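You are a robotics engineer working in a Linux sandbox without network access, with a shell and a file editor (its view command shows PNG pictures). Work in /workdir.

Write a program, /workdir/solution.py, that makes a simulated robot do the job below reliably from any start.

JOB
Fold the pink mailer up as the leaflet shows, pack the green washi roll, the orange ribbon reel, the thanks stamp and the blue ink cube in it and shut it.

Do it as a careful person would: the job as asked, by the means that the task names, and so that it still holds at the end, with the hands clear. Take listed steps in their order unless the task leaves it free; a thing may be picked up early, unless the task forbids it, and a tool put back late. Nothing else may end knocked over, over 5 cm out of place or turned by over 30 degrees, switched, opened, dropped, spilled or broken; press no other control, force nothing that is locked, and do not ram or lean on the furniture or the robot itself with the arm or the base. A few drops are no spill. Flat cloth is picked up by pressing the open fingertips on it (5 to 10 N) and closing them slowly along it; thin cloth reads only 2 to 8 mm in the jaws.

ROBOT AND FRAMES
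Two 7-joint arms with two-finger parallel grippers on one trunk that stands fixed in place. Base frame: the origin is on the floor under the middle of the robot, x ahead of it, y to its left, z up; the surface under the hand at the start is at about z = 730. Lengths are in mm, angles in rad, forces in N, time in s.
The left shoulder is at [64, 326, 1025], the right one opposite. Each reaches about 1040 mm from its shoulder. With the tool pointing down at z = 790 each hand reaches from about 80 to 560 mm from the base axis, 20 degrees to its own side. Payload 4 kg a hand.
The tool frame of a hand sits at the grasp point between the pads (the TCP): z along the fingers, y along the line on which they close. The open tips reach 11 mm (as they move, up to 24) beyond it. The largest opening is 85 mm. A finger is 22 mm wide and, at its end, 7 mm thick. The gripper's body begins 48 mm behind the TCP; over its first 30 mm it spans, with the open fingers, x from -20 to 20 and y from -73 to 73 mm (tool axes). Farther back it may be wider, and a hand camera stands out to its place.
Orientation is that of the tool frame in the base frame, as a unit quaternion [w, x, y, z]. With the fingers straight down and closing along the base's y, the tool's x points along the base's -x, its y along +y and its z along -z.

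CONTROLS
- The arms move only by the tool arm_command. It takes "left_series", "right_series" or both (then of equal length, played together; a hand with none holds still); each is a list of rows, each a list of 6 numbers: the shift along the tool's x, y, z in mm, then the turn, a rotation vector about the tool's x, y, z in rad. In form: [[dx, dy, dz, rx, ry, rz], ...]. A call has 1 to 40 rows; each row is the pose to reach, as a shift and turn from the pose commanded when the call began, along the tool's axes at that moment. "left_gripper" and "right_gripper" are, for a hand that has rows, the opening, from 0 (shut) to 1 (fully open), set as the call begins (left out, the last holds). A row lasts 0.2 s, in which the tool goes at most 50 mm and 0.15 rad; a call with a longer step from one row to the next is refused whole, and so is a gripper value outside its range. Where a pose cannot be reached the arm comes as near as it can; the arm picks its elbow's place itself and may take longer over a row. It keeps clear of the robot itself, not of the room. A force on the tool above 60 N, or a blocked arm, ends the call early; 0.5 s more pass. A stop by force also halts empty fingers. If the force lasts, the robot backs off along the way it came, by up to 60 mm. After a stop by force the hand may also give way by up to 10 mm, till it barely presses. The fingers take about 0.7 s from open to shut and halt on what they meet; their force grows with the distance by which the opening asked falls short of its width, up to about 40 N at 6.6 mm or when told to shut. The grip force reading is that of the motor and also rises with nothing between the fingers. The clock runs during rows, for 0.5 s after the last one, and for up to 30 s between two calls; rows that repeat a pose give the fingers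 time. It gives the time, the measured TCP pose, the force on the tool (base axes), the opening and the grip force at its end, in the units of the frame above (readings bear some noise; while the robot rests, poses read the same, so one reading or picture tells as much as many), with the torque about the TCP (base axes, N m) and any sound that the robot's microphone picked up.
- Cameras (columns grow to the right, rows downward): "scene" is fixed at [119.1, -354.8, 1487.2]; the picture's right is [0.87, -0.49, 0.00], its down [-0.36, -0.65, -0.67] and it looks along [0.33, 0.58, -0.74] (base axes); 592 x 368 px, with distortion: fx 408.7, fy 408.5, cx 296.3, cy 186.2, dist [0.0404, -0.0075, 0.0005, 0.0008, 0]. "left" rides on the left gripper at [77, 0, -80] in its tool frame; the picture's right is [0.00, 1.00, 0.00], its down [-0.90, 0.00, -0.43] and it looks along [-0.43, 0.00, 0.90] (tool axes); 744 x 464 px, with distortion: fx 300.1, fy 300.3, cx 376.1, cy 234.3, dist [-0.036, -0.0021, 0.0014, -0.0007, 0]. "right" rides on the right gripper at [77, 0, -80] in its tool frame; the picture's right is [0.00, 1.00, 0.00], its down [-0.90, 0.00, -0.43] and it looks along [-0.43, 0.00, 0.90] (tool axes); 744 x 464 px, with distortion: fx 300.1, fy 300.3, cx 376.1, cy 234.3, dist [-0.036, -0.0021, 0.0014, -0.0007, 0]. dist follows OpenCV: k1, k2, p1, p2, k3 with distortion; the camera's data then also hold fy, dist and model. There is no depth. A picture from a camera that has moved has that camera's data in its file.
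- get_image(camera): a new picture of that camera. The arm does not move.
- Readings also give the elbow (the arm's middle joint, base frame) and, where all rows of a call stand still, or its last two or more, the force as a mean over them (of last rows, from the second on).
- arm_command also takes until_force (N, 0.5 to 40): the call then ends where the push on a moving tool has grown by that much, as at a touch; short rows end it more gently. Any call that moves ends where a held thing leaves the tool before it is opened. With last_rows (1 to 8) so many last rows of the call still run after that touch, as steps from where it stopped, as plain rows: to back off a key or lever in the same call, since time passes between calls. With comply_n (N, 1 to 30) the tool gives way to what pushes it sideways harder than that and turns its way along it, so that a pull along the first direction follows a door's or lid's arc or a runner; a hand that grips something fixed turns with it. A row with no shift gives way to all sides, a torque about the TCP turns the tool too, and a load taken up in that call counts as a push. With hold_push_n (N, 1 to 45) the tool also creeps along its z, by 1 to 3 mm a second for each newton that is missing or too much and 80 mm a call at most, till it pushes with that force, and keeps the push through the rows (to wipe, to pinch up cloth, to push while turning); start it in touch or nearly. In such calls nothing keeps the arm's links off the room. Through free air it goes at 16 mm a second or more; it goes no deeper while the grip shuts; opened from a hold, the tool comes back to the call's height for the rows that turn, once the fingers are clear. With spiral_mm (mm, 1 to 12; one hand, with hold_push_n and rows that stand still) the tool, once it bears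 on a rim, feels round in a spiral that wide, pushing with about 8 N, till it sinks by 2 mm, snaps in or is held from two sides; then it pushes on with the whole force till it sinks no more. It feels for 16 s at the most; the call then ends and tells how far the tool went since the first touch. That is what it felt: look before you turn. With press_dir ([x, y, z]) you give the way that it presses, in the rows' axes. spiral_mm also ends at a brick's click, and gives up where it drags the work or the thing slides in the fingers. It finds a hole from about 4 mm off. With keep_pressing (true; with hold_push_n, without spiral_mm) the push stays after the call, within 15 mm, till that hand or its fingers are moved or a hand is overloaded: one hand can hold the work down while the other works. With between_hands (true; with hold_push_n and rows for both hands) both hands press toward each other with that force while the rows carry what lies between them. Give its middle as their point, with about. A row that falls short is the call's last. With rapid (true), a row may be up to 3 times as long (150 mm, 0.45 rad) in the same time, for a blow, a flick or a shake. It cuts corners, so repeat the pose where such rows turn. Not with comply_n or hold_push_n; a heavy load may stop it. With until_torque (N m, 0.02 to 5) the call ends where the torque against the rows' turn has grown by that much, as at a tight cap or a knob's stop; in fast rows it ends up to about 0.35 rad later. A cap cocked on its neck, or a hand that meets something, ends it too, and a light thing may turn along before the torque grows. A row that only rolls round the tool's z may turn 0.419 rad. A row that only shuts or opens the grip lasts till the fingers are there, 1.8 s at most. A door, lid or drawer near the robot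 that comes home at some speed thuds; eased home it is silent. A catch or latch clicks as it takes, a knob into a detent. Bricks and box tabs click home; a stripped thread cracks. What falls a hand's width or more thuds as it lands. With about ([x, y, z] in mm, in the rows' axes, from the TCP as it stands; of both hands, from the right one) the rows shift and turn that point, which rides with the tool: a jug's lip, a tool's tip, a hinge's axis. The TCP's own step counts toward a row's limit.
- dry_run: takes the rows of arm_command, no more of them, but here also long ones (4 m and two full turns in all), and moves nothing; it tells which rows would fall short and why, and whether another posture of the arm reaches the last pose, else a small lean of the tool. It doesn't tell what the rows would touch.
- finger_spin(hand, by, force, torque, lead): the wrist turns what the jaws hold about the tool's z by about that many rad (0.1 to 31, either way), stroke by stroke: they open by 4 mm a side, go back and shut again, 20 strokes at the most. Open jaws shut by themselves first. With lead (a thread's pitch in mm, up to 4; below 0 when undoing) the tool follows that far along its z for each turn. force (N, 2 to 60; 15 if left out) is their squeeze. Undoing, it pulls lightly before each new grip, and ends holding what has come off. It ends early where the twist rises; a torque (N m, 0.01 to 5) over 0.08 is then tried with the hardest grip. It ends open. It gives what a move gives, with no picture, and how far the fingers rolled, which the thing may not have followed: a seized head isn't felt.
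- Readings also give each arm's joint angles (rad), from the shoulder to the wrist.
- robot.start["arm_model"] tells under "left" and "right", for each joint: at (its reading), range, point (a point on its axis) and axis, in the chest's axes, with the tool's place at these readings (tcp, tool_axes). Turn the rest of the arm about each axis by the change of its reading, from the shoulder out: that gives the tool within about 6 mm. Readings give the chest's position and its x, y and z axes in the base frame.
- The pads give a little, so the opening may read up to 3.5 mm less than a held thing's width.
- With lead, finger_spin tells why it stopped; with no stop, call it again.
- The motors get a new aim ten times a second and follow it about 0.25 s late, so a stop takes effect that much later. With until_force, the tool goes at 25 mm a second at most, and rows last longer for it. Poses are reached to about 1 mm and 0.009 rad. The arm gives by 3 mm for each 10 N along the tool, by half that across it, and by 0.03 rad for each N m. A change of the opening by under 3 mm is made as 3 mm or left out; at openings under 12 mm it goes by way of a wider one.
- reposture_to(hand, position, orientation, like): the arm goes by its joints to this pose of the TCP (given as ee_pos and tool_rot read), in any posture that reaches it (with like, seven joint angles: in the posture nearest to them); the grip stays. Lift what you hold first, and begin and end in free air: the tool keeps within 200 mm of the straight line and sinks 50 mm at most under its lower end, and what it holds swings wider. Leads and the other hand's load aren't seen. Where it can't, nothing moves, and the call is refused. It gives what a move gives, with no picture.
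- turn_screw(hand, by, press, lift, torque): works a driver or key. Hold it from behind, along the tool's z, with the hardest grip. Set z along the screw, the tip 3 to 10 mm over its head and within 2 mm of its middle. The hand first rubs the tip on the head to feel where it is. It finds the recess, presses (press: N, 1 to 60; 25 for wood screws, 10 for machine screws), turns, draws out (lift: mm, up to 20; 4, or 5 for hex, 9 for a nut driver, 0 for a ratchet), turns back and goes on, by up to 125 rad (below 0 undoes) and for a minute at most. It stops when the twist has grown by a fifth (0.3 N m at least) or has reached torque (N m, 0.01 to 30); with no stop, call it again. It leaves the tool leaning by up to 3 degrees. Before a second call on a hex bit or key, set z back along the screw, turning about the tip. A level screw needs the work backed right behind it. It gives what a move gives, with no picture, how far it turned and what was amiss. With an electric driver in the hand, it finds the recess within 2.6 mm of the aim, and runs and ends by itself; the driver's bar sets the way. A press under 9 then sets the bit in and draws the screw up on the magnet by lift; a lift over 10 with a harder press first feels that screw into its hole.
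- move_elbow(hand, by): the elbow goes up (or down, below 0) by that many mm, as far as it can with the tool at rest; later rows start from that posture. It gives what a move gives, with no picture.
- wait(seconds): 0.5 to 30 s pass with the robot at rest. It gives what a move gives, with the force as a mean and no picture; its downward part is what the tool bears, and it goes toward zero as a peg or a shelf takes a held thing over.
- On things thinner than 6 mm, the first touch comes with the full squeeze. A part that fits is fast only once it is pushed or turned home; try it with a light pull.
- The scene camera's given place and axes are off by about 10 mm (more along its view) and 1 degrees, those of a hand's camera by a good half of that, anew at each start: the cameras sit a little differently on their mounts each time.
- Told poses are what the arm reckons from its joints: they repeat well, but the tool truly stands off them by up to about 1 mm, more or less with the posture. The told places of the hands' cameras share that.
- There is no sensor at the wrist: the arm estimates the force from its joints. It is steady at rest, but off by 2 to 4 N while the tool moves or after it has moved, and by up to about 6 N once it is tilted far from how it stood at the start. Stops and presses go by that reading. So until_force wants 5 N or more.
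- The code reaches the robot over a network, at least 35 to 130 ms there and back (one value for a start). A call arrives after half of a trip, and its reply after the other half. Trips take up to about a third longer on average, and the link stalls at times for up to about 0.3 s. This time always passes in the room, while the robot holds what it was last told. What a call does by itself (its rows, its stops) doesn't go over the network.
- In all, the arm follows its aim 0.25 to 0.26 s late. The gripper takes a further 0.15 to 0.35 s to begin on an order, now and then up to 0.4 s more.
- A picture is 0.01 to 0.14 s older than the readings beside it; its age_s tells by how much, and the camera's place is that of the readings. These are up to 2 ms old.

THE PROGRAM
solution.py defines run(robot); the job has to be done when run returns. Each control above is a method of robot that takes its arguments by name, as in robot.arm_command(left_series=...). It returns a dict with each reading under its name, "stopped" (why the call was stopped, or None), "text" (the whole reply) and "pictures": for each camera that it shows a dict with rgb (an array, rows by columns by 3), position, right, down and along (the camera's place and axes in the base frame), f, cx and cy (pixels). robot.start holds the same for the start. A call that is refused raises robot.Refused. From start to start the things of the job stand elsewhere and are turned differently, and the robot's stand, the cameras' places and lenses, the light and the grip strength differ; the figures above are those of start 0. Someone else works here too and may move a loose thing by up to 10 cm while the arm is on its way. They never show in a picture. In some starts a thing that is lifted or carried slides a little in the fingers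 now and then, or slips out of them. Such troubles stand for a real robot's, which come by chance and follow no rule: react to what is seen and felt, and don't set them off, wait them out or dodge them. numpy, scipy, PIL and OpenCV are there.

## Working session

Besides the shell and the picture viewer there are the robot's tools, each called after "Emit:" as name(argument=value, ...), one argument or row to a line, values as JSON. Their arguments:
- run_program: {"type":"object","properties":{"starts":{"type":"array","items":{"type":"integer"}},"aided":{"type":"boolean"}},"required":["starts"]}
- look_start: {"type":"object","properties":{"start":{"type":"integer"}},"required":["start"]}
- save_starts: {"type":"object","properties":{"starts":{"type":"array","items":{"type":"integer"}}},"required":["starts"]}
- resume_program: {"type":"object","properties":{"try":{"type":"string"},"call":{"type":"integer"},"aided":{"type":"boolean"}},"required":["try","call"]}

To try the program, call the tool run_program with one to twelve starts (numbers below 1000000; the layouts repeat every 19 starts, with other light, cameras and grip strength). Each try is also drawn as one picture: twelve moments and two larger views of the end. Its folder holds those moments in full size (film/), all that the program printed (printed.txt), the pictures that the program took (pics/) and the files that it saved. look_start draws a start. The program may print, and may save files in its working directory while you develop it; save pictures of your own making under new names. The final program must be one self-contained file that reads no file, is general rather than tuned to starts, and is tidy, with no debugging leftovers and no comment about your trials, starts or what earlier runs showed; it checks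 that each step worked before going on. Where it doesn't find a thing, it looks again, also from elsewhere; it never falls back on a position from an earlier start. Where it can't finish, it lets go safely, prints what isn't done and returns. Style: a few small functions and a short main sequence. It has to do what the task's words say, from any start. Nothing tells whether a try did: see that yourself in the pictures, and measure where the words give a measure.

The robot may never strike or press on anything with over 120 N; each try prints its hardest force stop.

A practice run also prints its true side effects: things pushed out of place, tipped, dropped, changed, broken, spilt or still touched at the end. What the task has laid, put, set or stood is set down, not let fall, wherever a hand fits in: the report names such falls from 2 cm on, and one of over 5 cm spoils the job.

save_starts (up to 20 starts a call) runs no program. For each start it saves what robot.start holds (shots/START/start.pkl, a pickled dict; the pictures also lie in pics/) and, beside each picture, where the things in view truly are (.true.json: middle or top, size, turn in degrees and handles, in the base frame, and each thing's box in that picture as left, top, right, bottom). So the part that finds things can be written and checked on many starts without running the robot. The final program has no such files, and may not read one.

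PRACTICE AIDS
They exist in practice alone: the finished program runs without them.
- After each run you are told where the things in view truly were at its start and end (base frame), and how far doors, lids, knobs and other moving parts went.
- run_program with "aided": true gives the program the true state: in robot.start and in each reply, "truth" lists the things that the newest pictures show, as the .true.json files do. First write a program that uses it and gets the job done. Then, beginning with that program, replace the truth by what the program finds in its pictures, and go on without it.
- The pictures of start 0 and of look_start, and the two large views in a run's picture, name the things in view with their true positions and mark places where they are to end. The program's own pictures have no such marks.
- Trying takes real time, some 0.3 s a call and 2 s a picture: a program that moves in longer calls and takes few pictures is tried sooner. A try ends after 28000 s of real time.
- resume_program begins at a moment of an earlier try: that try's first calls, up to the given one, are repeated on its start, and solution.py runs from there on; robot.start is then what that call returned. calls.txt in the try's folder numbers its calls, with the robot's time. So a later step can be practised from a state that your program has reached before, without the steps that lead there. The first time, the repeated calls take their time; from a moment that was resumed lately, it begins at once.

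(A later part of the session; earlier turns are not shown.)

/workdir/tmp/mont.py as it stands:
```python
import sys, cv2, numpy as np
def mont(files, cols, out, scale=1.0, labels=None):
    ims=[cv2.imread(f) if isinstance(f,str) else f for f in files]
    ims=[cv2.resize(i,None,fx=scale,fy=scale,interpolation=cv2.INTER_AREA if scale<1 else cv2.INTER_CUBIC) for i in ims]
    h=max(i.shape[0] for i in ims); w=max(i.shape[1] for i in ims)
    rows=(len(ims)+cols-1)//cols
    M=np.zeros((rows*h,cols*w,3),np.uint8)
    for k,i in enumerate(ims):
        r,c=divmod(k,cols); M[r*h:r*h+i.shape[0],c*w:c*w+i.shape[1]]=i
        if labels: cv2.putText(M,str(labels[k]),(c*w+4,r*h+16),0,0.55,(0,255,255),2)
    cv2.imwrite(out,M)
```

```bash
cd /workdir; ls; wc -l dev/*.py; cat dev/lib1.py
```

```text
dev
pics
runs
shots
solution.py
start0
tmp
   13 dev/camlib.py
    3 dev/e1.py
   81 dev/geo.py
   20 dev/kin.py
   88 dev/lib0.py
  122 dev/lib1.py
  159 dev/st.py
  486 total
import numpy as np, cv2, pickle
from scipy.spatial.transform import Rotation as Rot
np.set_printoptions(precision=1, suppress=True, linewidth=200)
X, Y, Z = np.eye(3)
TIP = 24.0
HANDS = ('left', 'right')
DOWN = np.diag([-1.0, 1, -1])
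def rot(axis, deg): return Rot.from_rotvec(np.array(axis, float) * np.radians(deg)).as_matrix()
def sin(d): return np.sin(np.radians(d))
def cos(d): return np.cos(np.radians(d))
def axes(pose):
    """pose = tip x, y, z, camera heading, lean toward x, lean toward y (deg)"""
    return rot([-pose[5], pose[4], 0], 1) @ rot(Z, pose[3] - 180) @ DOWN
def tcp(pose): return pose[:3] - TIP * axes(pose)[:, 2]
def pose_of(p, R, near):
    up = -R[:, 2]; s = np.hypot(up[0], up[1])
    lean = up[:2] / max(s, 1e-9) * np.degrees(np.arctan2(s, up[2]))
    cam = rot([-lean[1], lean[0], 0], -1) @ R[:, 0]
    head = np.degrees(np.arctan2(cam[1], cam[0]))
    return np.r_[p + TIP * R[:, 2], near + (head - near + 180) % 360 - 180, lean]
class Box:
    def __init__(s, x, y, yaw): s.o = np.array([x, y, 730.]); s.yaw = yaw; s.R = rot(Z, yaw)
    def __call__(s, p, head, lean=(0, 0), off=(0, 0, 0), pitch=0):
        pose = np.r_[s.o + s.R @ np.array(p, float), head + s.yaw, s.R[:2, :2] @ np.array(lean, float)]
        R = axes(pose) @ rot(Y, -pitch); pose = pose_of(pose[:3] - TIP * R[:, 2], R, pose[3])
        pose[:3] -= axes(pose) @ np.array(off, float)
        return pose
    def touch(s, p, push, head, lean=(0, 0)):
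        """pose in which the shut fingertips reach the plane through p that faces the push"""
        push = np.array(push, float); x, y, _ = np.abs(push @ axes([0, 0, 0, head, *lean]))
        return s(np.array(p, float) - push * (11 * x + 6.5 * y), head, lean)
    def turned(s, pose, point, axis, deg):
        Q = rot(s.R @ axis, deg); c = s.o + s.R @ np.array(point, float)
        return pose_of(c + Q @ (tcp(pose) - c), Q @ axes(pose), pose[3])
    def inv(s, p): return s.R.T @ (np.array(p, float) - s.o)
class Bot:
    def __init__(s, robot):
        s.r = robot; s.last = robot.start; s.cmd = {}; s.unsure = set()
        for h in HANDS:
            s.cmd[h] = np.array([0, 0, 0, (90 - 50 * s.last[h + '_joint angles'][6] if h == 'left' else 40 + 50 * s.last[h + '_joint angles'][6]), 0, 0]); s.sync(h)
    def read(s, h):
        w, x, y, z = s.last[h + '_tool_rot']
        return pose_of(np.array(s.last[h + '_ee_pos'], float), Rot.from_quat([x, y, z, w]).as_matrix(), s.cmd[h][3])
    def sync(s, h, loaded=False):
        s.cmd[h] = s.read(h)
        if loaded: s.cmd[h][:3] -= s.force(h) / [2, 2, 3]
    def force(s, h): return np.array(s.last[h + '_ft_force'], float)
    def posture(s, h, pose, like):
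        x, y, z, w = Rot.from_matrix(axes(pose)).as_quat()
        s.last = s.r.reposture_to(hand=h, position=tcp(pose).tolist(), orientation=[w, x, y, z], like=like)
        s.cmd[h] = pose; s.sync(h)
    def move(s, step=40, astep=7.5, hold=0, **kw):
        way = {h: np.atleast_2d(np.array(kw.pop(h), float)) for h in HANDS if h in kw}
        rows = {h: [s.cmd[h]] for h in way}
        for k in range(max(len(w) for w in way.values())):
            ends = {h: (rows[h][-1], w[min(k, len(w) - 1)]) for h, w in way.items()}
            n = 1
            for a, b in ends.values():
                turn = np.linalg.norm(b[4:] - a[4:]); roll = abs(b[3] - a[3])
                n = max(n, (np.linalg.norm(b[:3] - a[:3]) + .42 * turn) / step, np.hypot(turn, roll) / astep)
            n = int(np.ceil(n - 1e-6))
            for h, (a, b) in ends.items(): rows[h] += [a + (b - a) * i / n for i in range(1, n + 1)]
        for h in way: rows[h] = rows[h][1:] + [rows[h][-1]] * hold
        i0 = -40
        while (i0 := i0 + 40) < len(next(iter(rows.values()))):
            a = dict(kw)
            for h in way:
                p0, R0 = tcp(s.cmd[h]), axes(s.cmd[h])
                a[h + '_series'] = [np.r_[R0.T @ (tcp(q) - p0), Rot.from_matrix(R0.T @ axes(q)).as_rotvec()].tolist() for q in rows[h][i0:i0 + 40]]
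                if 'press_dir' in kw: a['press_dir'] = (R0.T @ kw['press_dir']).tolist()
            s.last = s.r.arm_command(**a)
            for h in way: s.cmd[h] = rows[h][i0:i0 + 40][-1]
            extra = [l for l in s.last['text'].split('\n') if not l.startswith(('left_', 'right_', 'chest', 'clock', 'stops so far')) and 'joints allow' not in l]
            if extra: print('  TEXT', extra)
            if s.last['stopped'] or 'out of reach' in s.last['text']:
                print('STOPPED', s.last['stopped'])
                for h in (HANDS if 'measured one' in s.last['text'] else way): s.sync(h, 'measured one' not in s.last['text']); s.unsure.add(h)
                if 'held thing left' in str(s.last['stopped']):
                    k = i0 + int(s.last['stopped'].split()[3]) - 1
                    return s.move(step, astep, **{h: rows[h][k:] for h in way}, **kw)
                return False
        for h in way:
            if 'hold_push_n' in kw: s.sync(h, True); s.unsure.add(h)
            elif np.linalg.norm(s.force(h)) < 5 and s.read(h)[2] > (730 if h in s.unsure else 800) and np.linalg.norm(s.read(h)[:3] - s.cmd[h][:3]) > (0 if h in s.unsure else 3.5): s.sync(h); s.unsure.discard(h)
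        return True
    def shift(s, h, d): return s.cmd[h] + np.r_[d, 0, 0, 0]
    def pic(s, c, name=None):
        r = s.r.get_image(camera=c); p = r['pictures'][c]
        if 'truth' in r: s.last['truth'] = r['truth']
        if name:
            cv2.imwrite(name + '.png', p['rgb'][..., ::-1]); pickle.dump(r, open(name + '.pkl', 'wb'))
        return r
def truth(r): return {t['name'].replace('pink mailer ', ''): t for t in r['truth']}
def getbox(b):
    T = truth(b.last); m = T['pink mailer']; return Box(m['centre'][0], m['centre'][1], m['yaw'] + 90)
SH = {'front wall': 'F', 'back wall': 'B', 'lid': 'lid', 'tuck flap': 'tuck', 'left front ear': 'LFe', 'left back ear': 'LBe', 'right front ear': 'RFe', 'right back ear': 'RBe', 'left outer wall': 'Lo', 'left wall top': 'Lt', 'left inner wall': 'Li', 'right outer wall': 'Ro', 'right wall top': 'Rt', 'right inner wall': 'Ri', 'left lid wing': 'Lw', 'right lid wing': 'Rw'}
def ang(b, k): return truth(b.last)[[n for n in SH if SH[n] == k][0]]['now']
_prev = {}
def rep(b, B, tag='', hands=HANDS, joints=False):
    f = lambda v: ','.join(f'{x:.0f}' for x in v)
    r = b.last; t = truth(r); s = f"[{tag}] t={r['clock']:.0f} "
    for h in hands:
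        q = b.read(h)
        s += f"{h[0]}:({f(B.inv(q[:3]))}) e({f(B.R.T @ (q[:3] - b.cmd[h][:3]))}) F({f(B.R.T @ b.force(h))}) "
        if r[h + '_gripper_width'] > 2: s += f"w{r[h + '_gripper_width']:.0f} "
        if joints: s += f"q{np.array(r[h + '_joint angles'])} "
    if 'pink mailer' in t: m = t['pink mailer']; s += f"| box({f(B.inv(m['centre']))}) y{m['yaw'] + 90 - B.yaw:.0f} t{m['tilt']} "
    for n in SH:
        if n in t and abs(t[n]['now'] - _prev.get(n, 0)) > 0.7: s += f"{SH[n]}={t[n]['now']:.0f} "; _prev[n] = t[n]['now']
    print(s)
_log = open('log.txt', 'w')
def print(*a):
    _log.write(' '.join(str(x) for x in a) + '\n'); _log.flush()
def press(b, h, n=25, back=0.6):
    """hold the blank down; the push is turned a little toward the leaning hand so that it does not shove"""
    lean = b.cmd[h][4:] * back
    b.move(**{h: b.cmd[h]}, hold=5, hold_push_n=n, keep_pressing=True, press_dir=rot([lean[1], -lean[0], 0], 1) @ -Z)
def release(b, h, up=30):
    b.move(**{h: b.shift(h, up * Z)})
def short(w):
    """how far the tips fall short of their shut place at an opening"""
    return 57 * (1 - np.sqrt(1 - ((w / 2 - 5) / 57) ** 2)) - .2
```

```bash
cd /workdir; cat dev/st.py; cat dev/e1.py
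```

```text
def hold(b,B,h,p,head,lean,n=28,back=0.2,high=150):
    b.move(**{h:[B([p[0],p[1],high],head,lean),B([p[0],p[1],30],head,lean),B([p[0],p[1],10],head,lean)],h+'_gripper':0})
    press(b,h,n,back)
def edge_lift(b,B,h,hinge,out,r,head,push,top):
    """out: unit vector from the hinge to the free edge"""
    hinge=np.array(hinge,float); out=np.array(out,float); lean=-8*out[:2]
    P=lambda d,z:B.touch(hinge+out*d+z*Z,-out,head,lean)
    b.move(**{h:[P(r+8,15),P(r+8,3),P(r+8,-.7),P(r,-.7),P(r-4,-.7),P(r-8,-.7),P(r-8,-4)]})
    b.move(**{h:b.cmd[h]},hold=5,hold_push_n=push,press_dir=B.R@-out); rep(b,B,'pushed')
    b.cmd[h]=P(r,-4)
    for t0,t1,d in top:
        b.move(**{h:[P(r*cos(t),r*sin(t)) for t in np.arange(t0,t1+1,3)]},hold_push_n=push,press_dir=B.R@(-out*cos(d)-Z*sin(d))); rep(b,B,f'lift{t1}',[h])
        p=b.cmd[h]; b.cmd[h]=P(r*cos(t1),r*sin(t1))
    b.cmd[h]=p
def front_wall(b):
    B=getbox(b)
    b.posture('left',np.array([450,330,980,45,0,0.]),[0,.4,0,1.5,0,1.3,1.0])
    if b.cmd['right'][3]<0: b.posture('right',np.array([420,-150,980,120,0,0.]),[0,.4,0,1.5,0,1.3,1.5])
    H=lambda z:np.r_[B([36,-10,z],0)[:3],30,10,28]
    b.move(left=[H(100),H(10)],right=[B([-142,-30,120],90,(8,0)),B([-142,-30,30],90,(8,0))],left_gripper=0,right_gripper=0)
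    press(b,'left',28,0); rep(b,B,'held')
    edge_lift(b,B,'right',(-64,-30,0),-X,62.5,90,17,[(0,57,20)])
    b.move(right=[b.shift('right',B.R@[-8,0,12]),b.shift('right',B.R@[-70,0,20])],step=20); rep(b,B,'off')
    B=getbox(b); t0=ang(b,'F')
    if t0<12: raise SystemExit
    P=lambda u,z:B.touch([u,-45,z],X,90,(-5,0))
    b.move(right=[P(-64-62.5*cos(t0)-16,max(62.5*sin(t0)-20,3))]+[P(-66-62.5*cos(t),max(62.5*sin(t)-20,3)) for t in np.arange(t0,91,7)]+[P(-63-42*cos(t),42*sin(t)) for t in range(100,131,10)]); rep(b,B,'over')
    b.move(right=[P(-60,45),P(-100,45),P(-95,100)]); release(b,'left',120); rep(b,B,'rest')
def G(B,z,u=-64): return B([u,-45,z],90,(0,-30))
def drag(b):
    B=getbox(b); t0=ang(b,'F')
    C=Box(max(B.o[0]-65,350),305,0)
    u=-64-35*cos(t0)
    b.move(right=[G(B,95,u),G(B,20,u)],right_gripper=0.7,left=[C([118,-10,190],0,(25,25))]); 
    b.move(right=G(B,20,u),right_gripper=0,hold=3); rep(b,B,'grip')
    if ang(b,'F')<80: raise SystemExit
    b.move(right=[G(Box(C.o[0],C.o[1],B.yaw),20.5),G(C,20.5)],step=20,astep=4); rep(b,C,'dragged')
    return C
def book(b,B):
    hold(b,B,'left',(116,-10),0,(20,25),high=100); rep(b,B,'held')
    def A(t):
        c=np.array([64-128*cos(t),0,128*sin(t)]); q=B.turned(G(B,20.5),[-64,0,0],Y,t*.22); q[:3]+=B.R@(c-[-64,0,0]); return q
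    b.move(right=[A(t) for t in range(10,91,10)]+[A(t) for t in (80,68,56,44)]); rep(b,B,'back')
    b.move(left=[b.shift('left',25*Z),B([140,120,110],0,(15,30)),B([120,200,200],30,(10,30))]); rep(b,B,'free')
    C=Box(410,305,0)
    b.move(right=[A(t) for t in (33,22,11,0)]+[G(C,20.5)]); rep(b,C,'laid')
    b.move(right=b.cmd['right'],right_gripper=0.7,hold=2); rep(b,C,'let go')
def lid_swing(b,top=152):
    B=getbox(b); t0=ang(b,'B')
    H=lambda z:B([0,-200,z],90,(0,-28),off=(0,0,-short(60)))
    def S(t,back=0,up=0):
        r=np.interp(t,[90,150],[222,150]); lean=(np.interp(t,[30,90],[-8,0]),15)
        if t<=90: return B.touch([64+244*cos(t)+2+back,-20,244*sin(t)-25+up],-X,180,lean)
        return B.touch([64+r*cos(t)+2*sin(t),-20,r*sin(t)-2*cos(t)+up],-X,180,lean)
    b.move(right=[G(B,110),H(110),H(30),H(12)],left=[S(t0,-70,90),S(t0,24,55),S(t0,24)])
    press(b,'right',25,0.2); rep(b,B,'held',joints=True)
    for ts in (np.arange(t0,91,9),(99,108,117),(126,135),(144,top)):
        b.move(left=[S(t) for t in ts]); rep(b,B,f'swing{ts[-1]}')
    b.pic('scene','swing')
    b.move(left=[S(t) for t in (150,138,126,114,102,90,80,70)]+[S(70,15,80)]); rep(b,B,'rest')
def base_hold(b,B,h,u=20):
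    s=1 if h=='left' else -1
    hold(b,B,h,(u,14*s),180,(-10,22*s),25,high=130); rep(b,B,'held')
def front_over(b,top=165):
    B=getbox(b); t0=ang(b,'F')
    def P(t,back=0):
        if t<=90: return B.touch([-66-62.5*cos(t)-back,-45,max(62.5*sin(t)-20,3)],X,180,(-5,-20))
        return B.touch([-64-45*cos(t)-1.5*sin(t),-45,45*sin(t)+1.5-1.5*cos(t)],X,180,(-5,-20))
    release(b,'right',100)
    b.move(left=[B([100,20,290],180,(-5,20)),B([0,20,290],180,(-10,22)),B([10,14,150],180,(-10,22))],right=B([-130,-100,110],180,(-5,-20)),right_gripper=0)
    B=getbox(b); base_hold(b,B,'left')
    b.move(right=[P(t0,15)+[0,0,50,0,0,0],P(t0,15)]+[P(t) for t in np.arange(t0,131,10)]); rep(b,B,'over')
    b.move(right=[P(t) for t in (140,150,160,top)]); rep(b,B,'over')
    b.move(right=[P(t) for t in (155,140,125,110,95,80,65)]+[P(65)+[0,0,60,0,0,0]]); rep(b,B,'rest')
def ears(b,s):
    B=getbox(b); h='left' if s>0 else 'right'
    for e in (-1,1):
        def E(f,t=28,r=44):
            d=np.array([-e*sin(f),s*cos(f),0]); n=np.array([-e*cos(f),-s*sin(f),0])
            lean=(np.interp(f,[20,80,140],[0,-10,-16]) if e>0 else 0,s*np.interp(f,[20,130],[46 if e>0 else 25,20]))
            return B.touch(np.array([e*64,s*95,t])+r*d-1.5*n,n,180,lean)
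        start=E(0); start[:3]+=B.R@[e*45,0,0]
        out=start.copy(); out[:3]+=B.R@[0,s*(70 if e>0 else 20),60]
        b.move(**{h:[out,start]}); rep(b,B,'behind',[h])
        b.move(**{h:[E(-15)]+[E(f) for f in range(0,151,15)]}); rep(b,B,f'ear{s}{e}',[h])
        b.move(**{h:[E(120),E(90),E(60),B([e*10,s*190,100],180,(0,s*30))]}); rep(b,B,'rest',[])
def swap(b,h):
    """hand h takes over the holding"""
    o='left' if h=='right' else 'right'; s=1 if o=='left' else -1; B=getbox(b)
    b.move(**{o:[b.shift(o,[0,0,110]),B([-30,s*170,130],180,(-5,s*22))]})
    base_hold(b,getbox(b),h,5)
def side_wall(b,s):
    h='left' if s>0 else 'right'; B=getbox(b)
    b.move(**{h:[B([0,s*245,110],180,(0,-8*s)),B([0,s*245,30],180,(0,-8*s))],h+'_gripper':0})
    edge_lift(b,B,h,(0,s*165,0),s*Y,65,180,12,[(0,45,20),(48,84,65),(87,120,100)]); b.pic('scene','lifted')
    b.move(**{h:[b.shift(h,[0,0,25]),B([0,s*225,85],180)]}); rep(b,B,'off'); B=getbox(b)
def raise_outer(b,s):
    h='left' if s>0 else 'right'; B=getbox(b); K='L' if s>0 else 'R'
    al=ang(b,K+'i')+ang(b,K+'t')
    def G(o,a,r=38):
        return B([0,s*(98+70*cos(o)+r*cos(o+a)),1.5+70*sin(o)+r*sin(o+a)],180,(0,s*(90-o-a)))
    b.move(**{h:[G(0,al,90),G(0,al)],h+'_gripper':.5}); rep(b,B,'at',[h])
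    b.move(**{h:G(0,al),h+'_gripper':0},hold=3); rep(b,B,'pinch',[h])
    b.move(**{h:[G(o,al+(55-al)*min(o/30,1)) for o in range(6,55,6)]}); rep(b,B,'lift',joints=True)
    b.move(**{h:[G(o,60) for o in (44,34,24)]}); rep(b,B,'down',[h])
    b.move(**{h:b.cmd[h],h+'_gripper':.5},hold=2); rep(b,B,'let go',[h])
    b.move(**{h:G(24,60,90)}); rep(b,B,'rest',[h])
def QQ(B,s):
    def Q(v,z,lam,w,u=0,pitch=0): return B([u,s*(v-w/2*cos(lam)),z+w/2*sin(lam)],180,(0,s*lam),off=(0,0,-short(w)),pitch=pitch)
    return Q
O=lambda t,r=52:(98+r*cos(t)+2*sin(t),r*sin(t)-2*cos(t))
def outer_up(b,s):
    h='left' if s>0 else 'right'; B=getbox(b); Q=QQ(B,s)
    b.move(**{h:[Q(230,100,35,85),Q(215,45,45,85),Q(185,16,48,85)],h+'_gripper':1}); rep(b,B,'ready',joints=True)
    b.move(**{h:Q(*O(18),50,85)},step=15); rep(b,B,'under',[h])
    b.move(**{h:[Q(*O(t),50,85) for t in range(26,99,8)]}); rep(b,B,'o98',[h])
    b.move(**{h:[Q(*O(80),50,85),Q(*O(60),50,85),Q(*O(48),50,85),Q(*O(48,130),50,85)]}); rep(b,B,'rest',[h])
    b.move(**{h:Q(*O(48,115),50,44),h+'_gripper':44/85},hold=2)
def crank_pose(B,s,v,z,w): return B([0,s*v,z],-90*s,(-2,6*s),off=(0,0,-short(w)))
def crank_on(b,s):
    h='left' if s>0 else 'right'; B=getbox(b); K='L' if s>0 else 'R'
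    f=(ang(b,K+'Fe')+ang(b,K+'Be'))/2
    C=lambda v,z,w:crank_pose(B,s,v,z,w)
    v0=95+50*cos(f)
    b.move(**{h:[b.shift(h,120*Z),C(v0,130,85)]}); rep(b,B,'high',[h])
    b.move(**{h:C(v0,80,85),h+'_gripper':1},hold=2); rep(b,B,'over',[h])
    b.move(**{h:C(v0-2,62,85)},step=6); rep(b,B,'on',[h])
def crank(b,s):
    h='left' if s>0 else 'right'; B=getbox(b)
    for w,z,v in ((72,58,106),(58,54,101),(44,49,97),(32,43,93)):
        b.move(**{h:crank_pose(B,s,v,z,w),h+'_gripper':w/85},hold=2); rep(b,B,f'w{w}',[h])
    b.pic(h,'crank')
def funnel1(b,s):
    h='left' if s>0 else 'right'; B=getbox(b); Q=QQ(B,s)
    b.move(**{h:[Q(*O(t,r),50,44,20,10) for t,r in ((36,110),(34,75),(42,58),(55,54),(75,54))]},step=15); rep(b,B,f'o75')
def funnel2(b,s):
    h='left' if s>0 else 'right'; B=getbox(b); Q=QQ(B,s)
    b.move(**{h:[Q(*O(90,52),50,44,20,12)]+[Q(100,z,lam,44,22,p) for z,lam,p in ((42,35,18),(36,25,24),(32,15,30),(28,0,37))]},step=12,astep=5); rep(b,B,'wedge',joints=True)
    for w in (32,22,14,0): b.move(**{h:Q(100,27,0,max(w,10),22,37),h+'_gripper':w/85},hold=1); rep(b,B,f'w{w}',[h])
def bear(b,h,n):
    for k in range(6):
        lack=n-b.force(h)[2]
        if lack<3 or 'click' in b.last['text']: break
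        b.move(**{h:b.shift(h,-min(lack/2.6,10)*Z)},step=4)
def palm(b,s):
    h='left' if s>0 else 'right'; B=getbox(b); Q=QQ(B,s)
    for w in (9,12,0):
        b.move(**{h:Q(100,24,0,10,22,37),h+'_gripper':w/85},hold=2); rep(b,B,'loose',[h]); print(b.last[h+'_grasp_force'],b.last[h+'_gripper_width'])
        b.move(**{h:Q(100,10,0,10,22,37)},step=5); rep(b,B,'palm',[h])
        for n in (30,40,46,52):
            if 'click' not in b.last['text']: bear(b,h,n); rep(b,B,'palm',[h])
        if 'click' in b.last['text']: break
    b.move(**{h:Q(99.5,16,0,10,22,37)},step=8); rep(b,B,'eased',[h])
    b.move(**{h:b.cmd[h],h+'_gripper':0}); rep(b,B,'eased',[h])
def second(b):
    B=getbox(b); C=Box(492,290,0)
    b.move(left=[b.shift('left',80*Z),B([0,230,140],180,(0,20))]); rep(b,B,'uncrank')
    b.move(right=QQ(C,-1)(99.5,16,0,10,22,37),step=30); rep(b,C,'dragged',joints=True)
    outer_up(b,1); funnel1(b,1); funnel2(b,1); palm(b,1)
def run(robot):
    b=Bot(robot); B=getbox(b); b.sync('left',True); rep(b,B,'start')
    palm(b,-1); second(b); b.pic('scene','side2')
```

```bash
cd /workdir; cat dev/geo.py; cat dev/p.sh dev/m.sh; tail -5 runs/040_start0/calls.txt; ls runs/040_start0 runs/040_start0/film
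```

```text
import numpy as np, sys, os, builtins
_d=os.getcwd(); os.chdir('/tmp'); sys.path.insert(0,'/workdir/dev')
from lib1 import *
os.chdir(_d); print=builtins.print
def sym(pts): return pts+[(u,-v) for u,v in pts[::-1]]
def blank():
    P={'base':(None,None,None,sym([(-64,98),(64,98)])),
       'F':('base',(-64,0),Y,sym([(-126.5,95),(-64,95)])),
       'B':('base',(64,0),-Y,sym([(64,95),(127,95)])),
       'lid':('B',(127,0),-Y,sym([(127,88),(252,88)])),
       'tuck':('lid',(252,0),-Y,sym([(252,83),(296,83),(308,70)]))}
    for k,s in (('L',1),('R',-1)):
        m=lambda pts:[(u,s*v) for u,v in pts]
        ear=[(66,95),(124,95),(122,132),(110,155),(66,155)]
        P[k+'Fe']=('F',(0,s*95),s*X,m([(-u,v) for u,v in ear])); P[k+'Be']=('B',(0,s*95),s*X,m(ear))
        P[k+'o']=('base',(0,s*98),s*X,m([(-65,98),(65,98),(65,161),(-65,161)]))
        P[k+'t']=(k+'o',(0,s*161),s*X,m([(-61,161),(61,161),(61,168),(-61,168)]))
        P[k+'i']=(k+'t',(0,s*168),s*X,m([(-61,168),(61,168),(59,230),(-59,230)]))
        P[k+'w']=('lid',(0,s*87),s*X,m([(131,87),(245,87),(227,142),(185,142),(160,134),(140,115)]))
    return P
PAN=blank()
def frames(A):
    T={'base':(np.eye(3),np.zeros(3))}
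    for k,(par,pt,ax,_) in PAN.items():
        if par: 
            R0,t0=T[par]; R=rot(ax,A.get(k,0)); c=np.r_[pt,1.5]; T[k]=(R0@R,t0+R0@(c-R@c))
    return T
def _samples(poly):
    poly=np.array(poly,np.float32); lo,hi=poly.min(0),poly.max(0)
    g=[(u,v) for u in np.arange(lo[0],hi[0],6) for v in np.arange(lo[1],hi[1],6) if cv2.pointPolygonTest(poly,(float(u),float(v)),False)>0]
    for a,b in zip(poly,np.roll(poly,1,0)): g+=list(np.linspace(a,b,int(np.linalg.norm(a-b)/3)+2))
    return np.c_[np.array(g),np.full(len(g),1.5)]
SAM={k:_samples(v[3]) for k,v in PAN.items()}
def toolboxes(w):
    s=short(max(w,10))*(w>10); h=w/2; bx=[]
    for g in (1,-1):
        def add(n,x,y0,y1,h0,h1): bx.append((n,-x,x,*sorted((g*y0,g*y1)),h0,h1))
        add('tip',11,h,h+6.5,s,s+7); add('fing',11,h,h+12.5,s+7,s+40)
        add('link',14,h+2,h+24,s+40,s+46)
        e=67+6*w/85
        for k in range(6):
            f=(k+1)/6; add('link',17,(h+4)*(1-f),(h+34)*(1-f)+e*f,s+46+(46-s)*k/6,s+46+(46-s)*f)
        add('link',20,0,e,92,104)
    bx+=[('body',-20,20,-30,30,72,104),('body',-38,38,-45,45,104,175),('blk',-55,0,-25,25,104,149),('cam',55,100,-22,22,100,134),('cam',30,60,-15,15,120,149),('mod',35,80,-55,55,174,194),('wrist',-46,46,-46,46,150,380)]
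    return bx
def local(pose,pts):
    q=(pts-pose[:3])@axes(pose); q[:,2]*=-1; return q
def dist(q,b):
    lo=np.array(b[1::2]); hi=np.array(b[2::2]); d=np.maximum(lo-q,q-hi)
    return (np.linalg.norm(np.maximum(d,0),axis=1)+np.minimum(d.max(1),0)).min()
def corners(pose,w,n=2):
    out={}
    for b in toolboxes(w):
        g=np.array(np.meshgrid(*[np.linspace(b[1+2*i],b[2+2*i],n) for i in range(3)])).reshape(3,-1).T*[1,1,-1]
        out.setdefault(b[0],[]).append(pose[:3]+g@axes(pose).T)
    return {k:np.vstack(v) for k,v in out.items()}
def clr(pose,w,A,lim=8,other=None,skip=()):
    """pose in a Box(0,0,0) frame"""
    T=frames(A); res={}
    for k,S in SAM.items():
        if k in skip: continue
        q=local(pose,S@T[k][0].T+T[k][1]+[0,0,730])
        for b in toolboxes(w):
            d=dist(q,b)-1.5
            if d<lim: res[b[0],k]=min(d,res.get((b[0],k),99))
    for n,c in corners(pose,w).items():
        if n not in('tip','fing') and c[:,2].min()-730<30: res[n,'z']=c[:,2].min()-730
    if other:
        for n,c in corners(other[0],other[1],5).items():
            q=local(pose,c)
            for b in toolboxes(w):
                d=dist(q,b)
                if d<15: res[b[0],'o'+n]=min(d,res.get((b[0],'o'+n),99))
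        wd=np.linalg.norm((pose[:3]-333*axes(pose)[:,2])-(other[0][:3]-333*axes(other[0])[:,2]))
        if wd<150: res['wrists','']=wd
    return ' '.join(f'{a}-{b}:{d:.0f}' for (a,b),d in res.items())
def reach(pose,h,xc,yc):
    wr=pose[:3]-333*axes(pose)[:,2]+[xc,yc,0]
    return np.linalg.norm(wr-([64,326,1025] if h=='left' else [61,-332,1025]))
def reaches(pose,h): return '/'.join(f'{reach(pose,h,*c):.0f}' for c in ((350,115),(350,305),(438,250),(400,305)))
B0=Box(0,0,0)
#!/bin/bash
d=$(ls -d /workdir/runs/* | tail -1); echo $d; cut -c1-${2:-300} $d/log.txt | tail -${1:-100}
#!/bin/bash
# montage of named pictures of the last run: m.sh cols scale names...
d=$(ls -d /workdir/runs/* | tail -1); c=$1; s=$2; shift; shift
python - "$d" $c $s "$@" <<'P'
import sys; sys.path.insert(0,'/workdir/tmp')
from mont import mont
d=sys.argv[1]; mont([f'{d}/{n}.png' for n in sys.argv[4:]],int(sys.argv[2]),'/workdir/tmp/m.png',float(sys.argv[3]),sys.argv[4:])
P
126 282.7 s arm_command
127 284.0 s arm_command
128 284.8 s arm_command
129 286.2 s arm_command
130 286.4 s get_image
runs/040_start0:
calls.txt
film
film.png
log.txt
pics
printed.txt
side2.pkl
side2.png
solution.py

runs/040_start0/film:
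00_230s.png
01_230s.png
02_243s.png
03_243s.png
04_256s.png
05_256s.png
06_273s.png
07_273s.png
08_286s.png
09_286s.png
10_286s.png
11_286s.png
```

View /workdir/runs/040_start0/film.png

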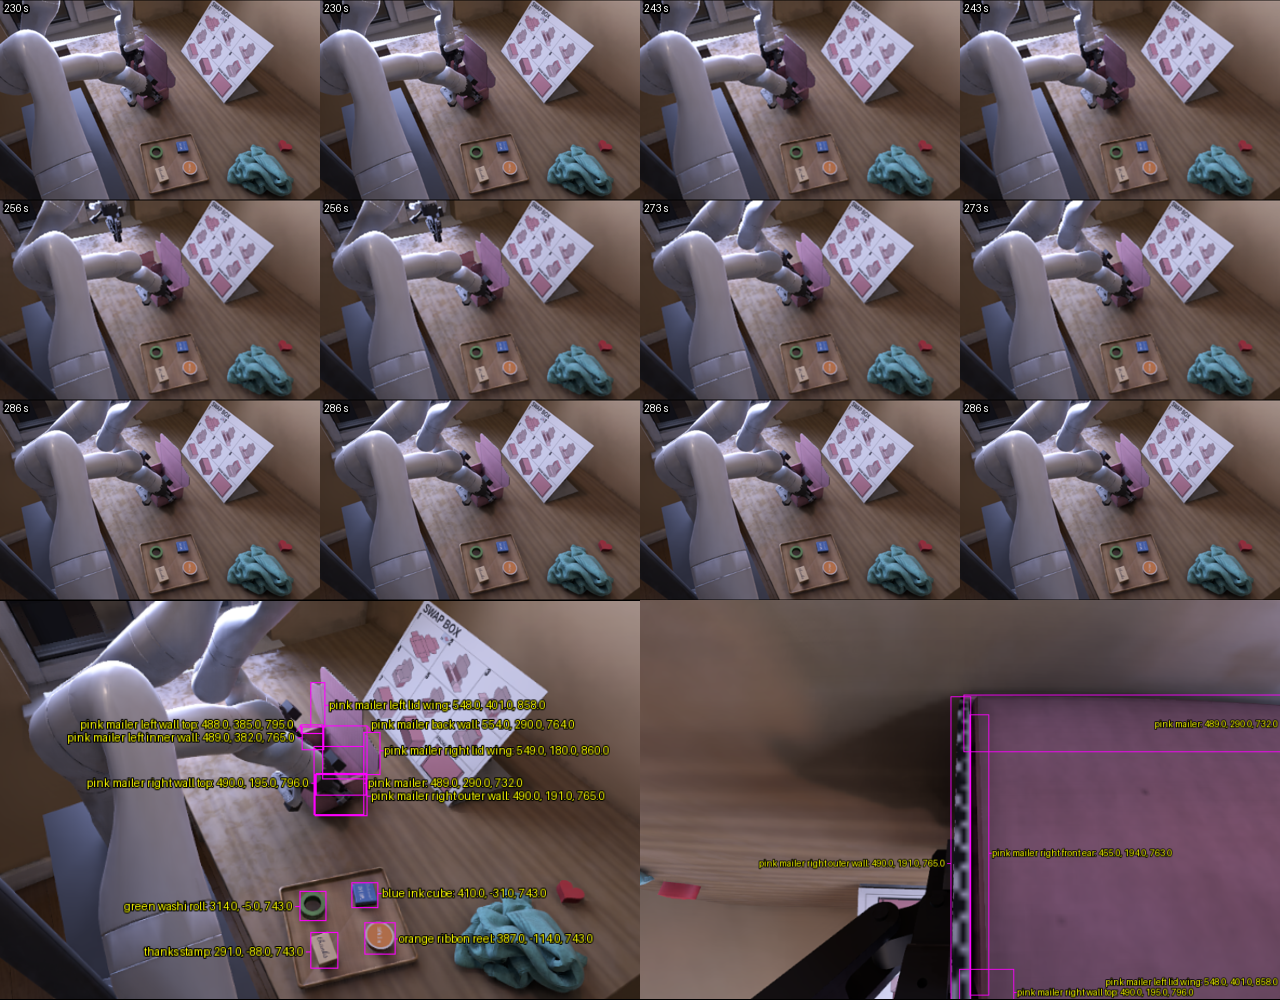

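View /workdir/start0/pics/000_scene.png

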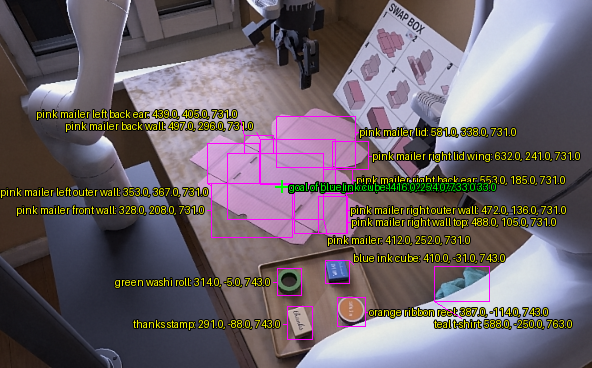

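```bash
cd /workdir; cat runs/040_start0/log.txt | cut -c1-260 | tail -40; ls tmp
```

```text
[start] t=232 l:(-2,95,46) e(-1,-0,3) F(-2,-1,9) w32 r:(24,-95,26) e(0,0,0) F(-1,-1,-0) w9 | box(0,0,1) y0 t0 LFe=87 LBe=82 RFe=90 RBe=90 Lo=22 Li=59 Ro=90 Rt=57 Ri=122 
[loose] t=234 r:(23,-95,26) e(1,0,1) F(2,-2,3) w9 | box(-1,0,1) y0 t0 Rt=55 Ri=124 
24.4 9.2
[palm] t=236 r:(22,-94,18) e(-0,1,8) F(-5,-1,13) w11 | box(-1,0,1) y0 t0 Rt=56 Ri=122 
  TEXT ['stopped in row 1 (right hand): the held thing left the tool; the commanded pose is now the measured one']
STOPPED stopped in row 1 (right hand): the held thing left the tool; the commanded pose is now the measured one
[palm] t=243 r:(22,-94,15) e(0,1,19) F(-10,-6,32) w10 | box(-1,1,1) y0 t0 Rt=70 Ri=109 
  TEXT ['heard: click, click']
[palm] t=244 r:(22,-93,14) e(1,2,21) F(-10,-5,33) w10 | box(-1,1,1) y0 t0 Ro=90 Rt=88 Ri=92 
[eased] t=245 r:(23,-94,15) e(0,0,0) F(0,4,0) w10 | box(-1,1,1) y0 t0 
[eased] t=246 r:(23,-94,15) e(-0,-0,0) F(-1,3,-1) w9 | box(-1,0,2) y0 t0 
[uncrank] t=255 l:(0,230,139) e(0,0,0) F(-0,-1,-1) w32 r:(24,-94,15) e(-0,0,0) F(-0,0,-1) w9 | box(0,1,2) y0 t0 F=91 B=88 lid=7 
[dragged] t=256 l:(-89,250,139) e(0,-0,-0) F(-0,-1,-1) w32 q[-0.1  0.8  1.1  1.7 -0.8  1.5 -1.8] r:(21,-94,17) e(-1,1,1) F(-1,-0,-2) w9 q[1.5 1.1 0.7 1.4 0.  0.5 1.9] | box(-2,1,4) y0 t1 
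[ready] t=258 l:(0,145,38) e(0,-1,0) F(-0,-1,-0) w85 q[-0.3  1.1  0.7  1.5 -1.1  1.7 -1.8] r:(24,-95,17) e(-0,1,1) F(-1,-0,-1) w9 q[1.5 1.1 0.7 1.4 0.  0.5 1.9] | box(1,0,3) y0 t1 LFe=86 LBe=79 
[under] t=259 l:(-0,110,38) e(-0,0,-0) F(-0,2,-0) w85 | box(0,-1,3) y0 t1 Lo=21 Li=70 Ri=93 
[o98] t=262 l:(-0,56,76) e(-0,2,1) F(0,5,-2) w85 | box(1,-3,3) y0 t1 LFe=90 LBe=90 Lo=90 Ro=90 
[rest] t=264 l:(-0,148,119) e(-0,-0,-0) F(-2,-1,-1) w85 | box(0,0,3) y0 t1 B=87 Ro=90 
[o75] t=269 l:(20,97,67) e(-0,-1,0) F(-0,0,-1) w44 r:(23,-95,17) e(-0,0,1) F(-1,1,-1) w9 | box(0,0,4) y0 t1 LBe=88 Lo=74 Lt=2 Li=85 
[wedge] t=273 l:(24,79,29) e(0,1,3) F(1,3,6) w45 q[ 0.4  0.9  0.8  2.5 -2.4  1.  -0.7] r:(24,-96,16) e(-0,-0,0) F(-1,-2,-2) w9 q[1.5 1.1 0.7 1.4 0.  0.5 1.9] | box(0,-1,2) y0 t1 LBe=90 Lo=90 Lt=10 Li=130 Rt=87 
[w32] t=274 l:(22,83,27) e(-0,-1,1) F(1,3,2) w32 | box(0,-1,3) y1 t1 Lt=12 Li=140 
[w22] t=275 l:(22,88,27) e(0,-1,0) F(1,1,0) w24 | box(-1,0,3) y1 t1 Lt=24 Li=135 
[w14] t=277 l:(23,91,28) e(1,-2,0) F(0,-3,-1) w17 | box(0,0,3) y1 t1 Lt=40 Li=129 
[w0] t=279 l:(22,95,27) e(1,-0,-0) F(2,0,-1) w9 | box(0,-1,3) y1 t1 Lt=57 Li=123 
[loose] t=280 l:(22,94,25) e(1,-1,1) F(2,1,2) w10 | box(-1,0,3) y0 t1 Li=121 
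4.3 10.4
[palm] t=282 l:(22,95,18) e(1,-0,8) F(-2,2,18) w10 | box(-1,0,2) y0 t1 Lt=60 Li=119 
  TEXT ['heard: click, click']
[palm] t=283 l:(22,95,15) e(0,-0,10) F(-2,1,23) w10 | box(-1,0,2) y-1 t1 Lo=90 Lt=80 Li=99 
  TEXT ['stopped in row 2 (left hand): the held thing left the tool; the commanded pose is now the measured one']
STOPPED stopped in row 2 (left hand): the held thing left the tool; the commanded pose is now the measured one
[eased] t=285 l:(21,95,16) e(0,0,0) F(1,-0,2) w10 | box(-1,0,2) y-1 t0 
[eased] t=286 l:(22,95,16) e(1,-0,1) F(-1,1,0) w10 | box(-1,0,2) y-1 t0 Li=100 
a.png
b.png
c1.py
c2.py
g.py
k1.py
log.txt
m.png
meas.py
mont.py
ov.png
ov.py
```

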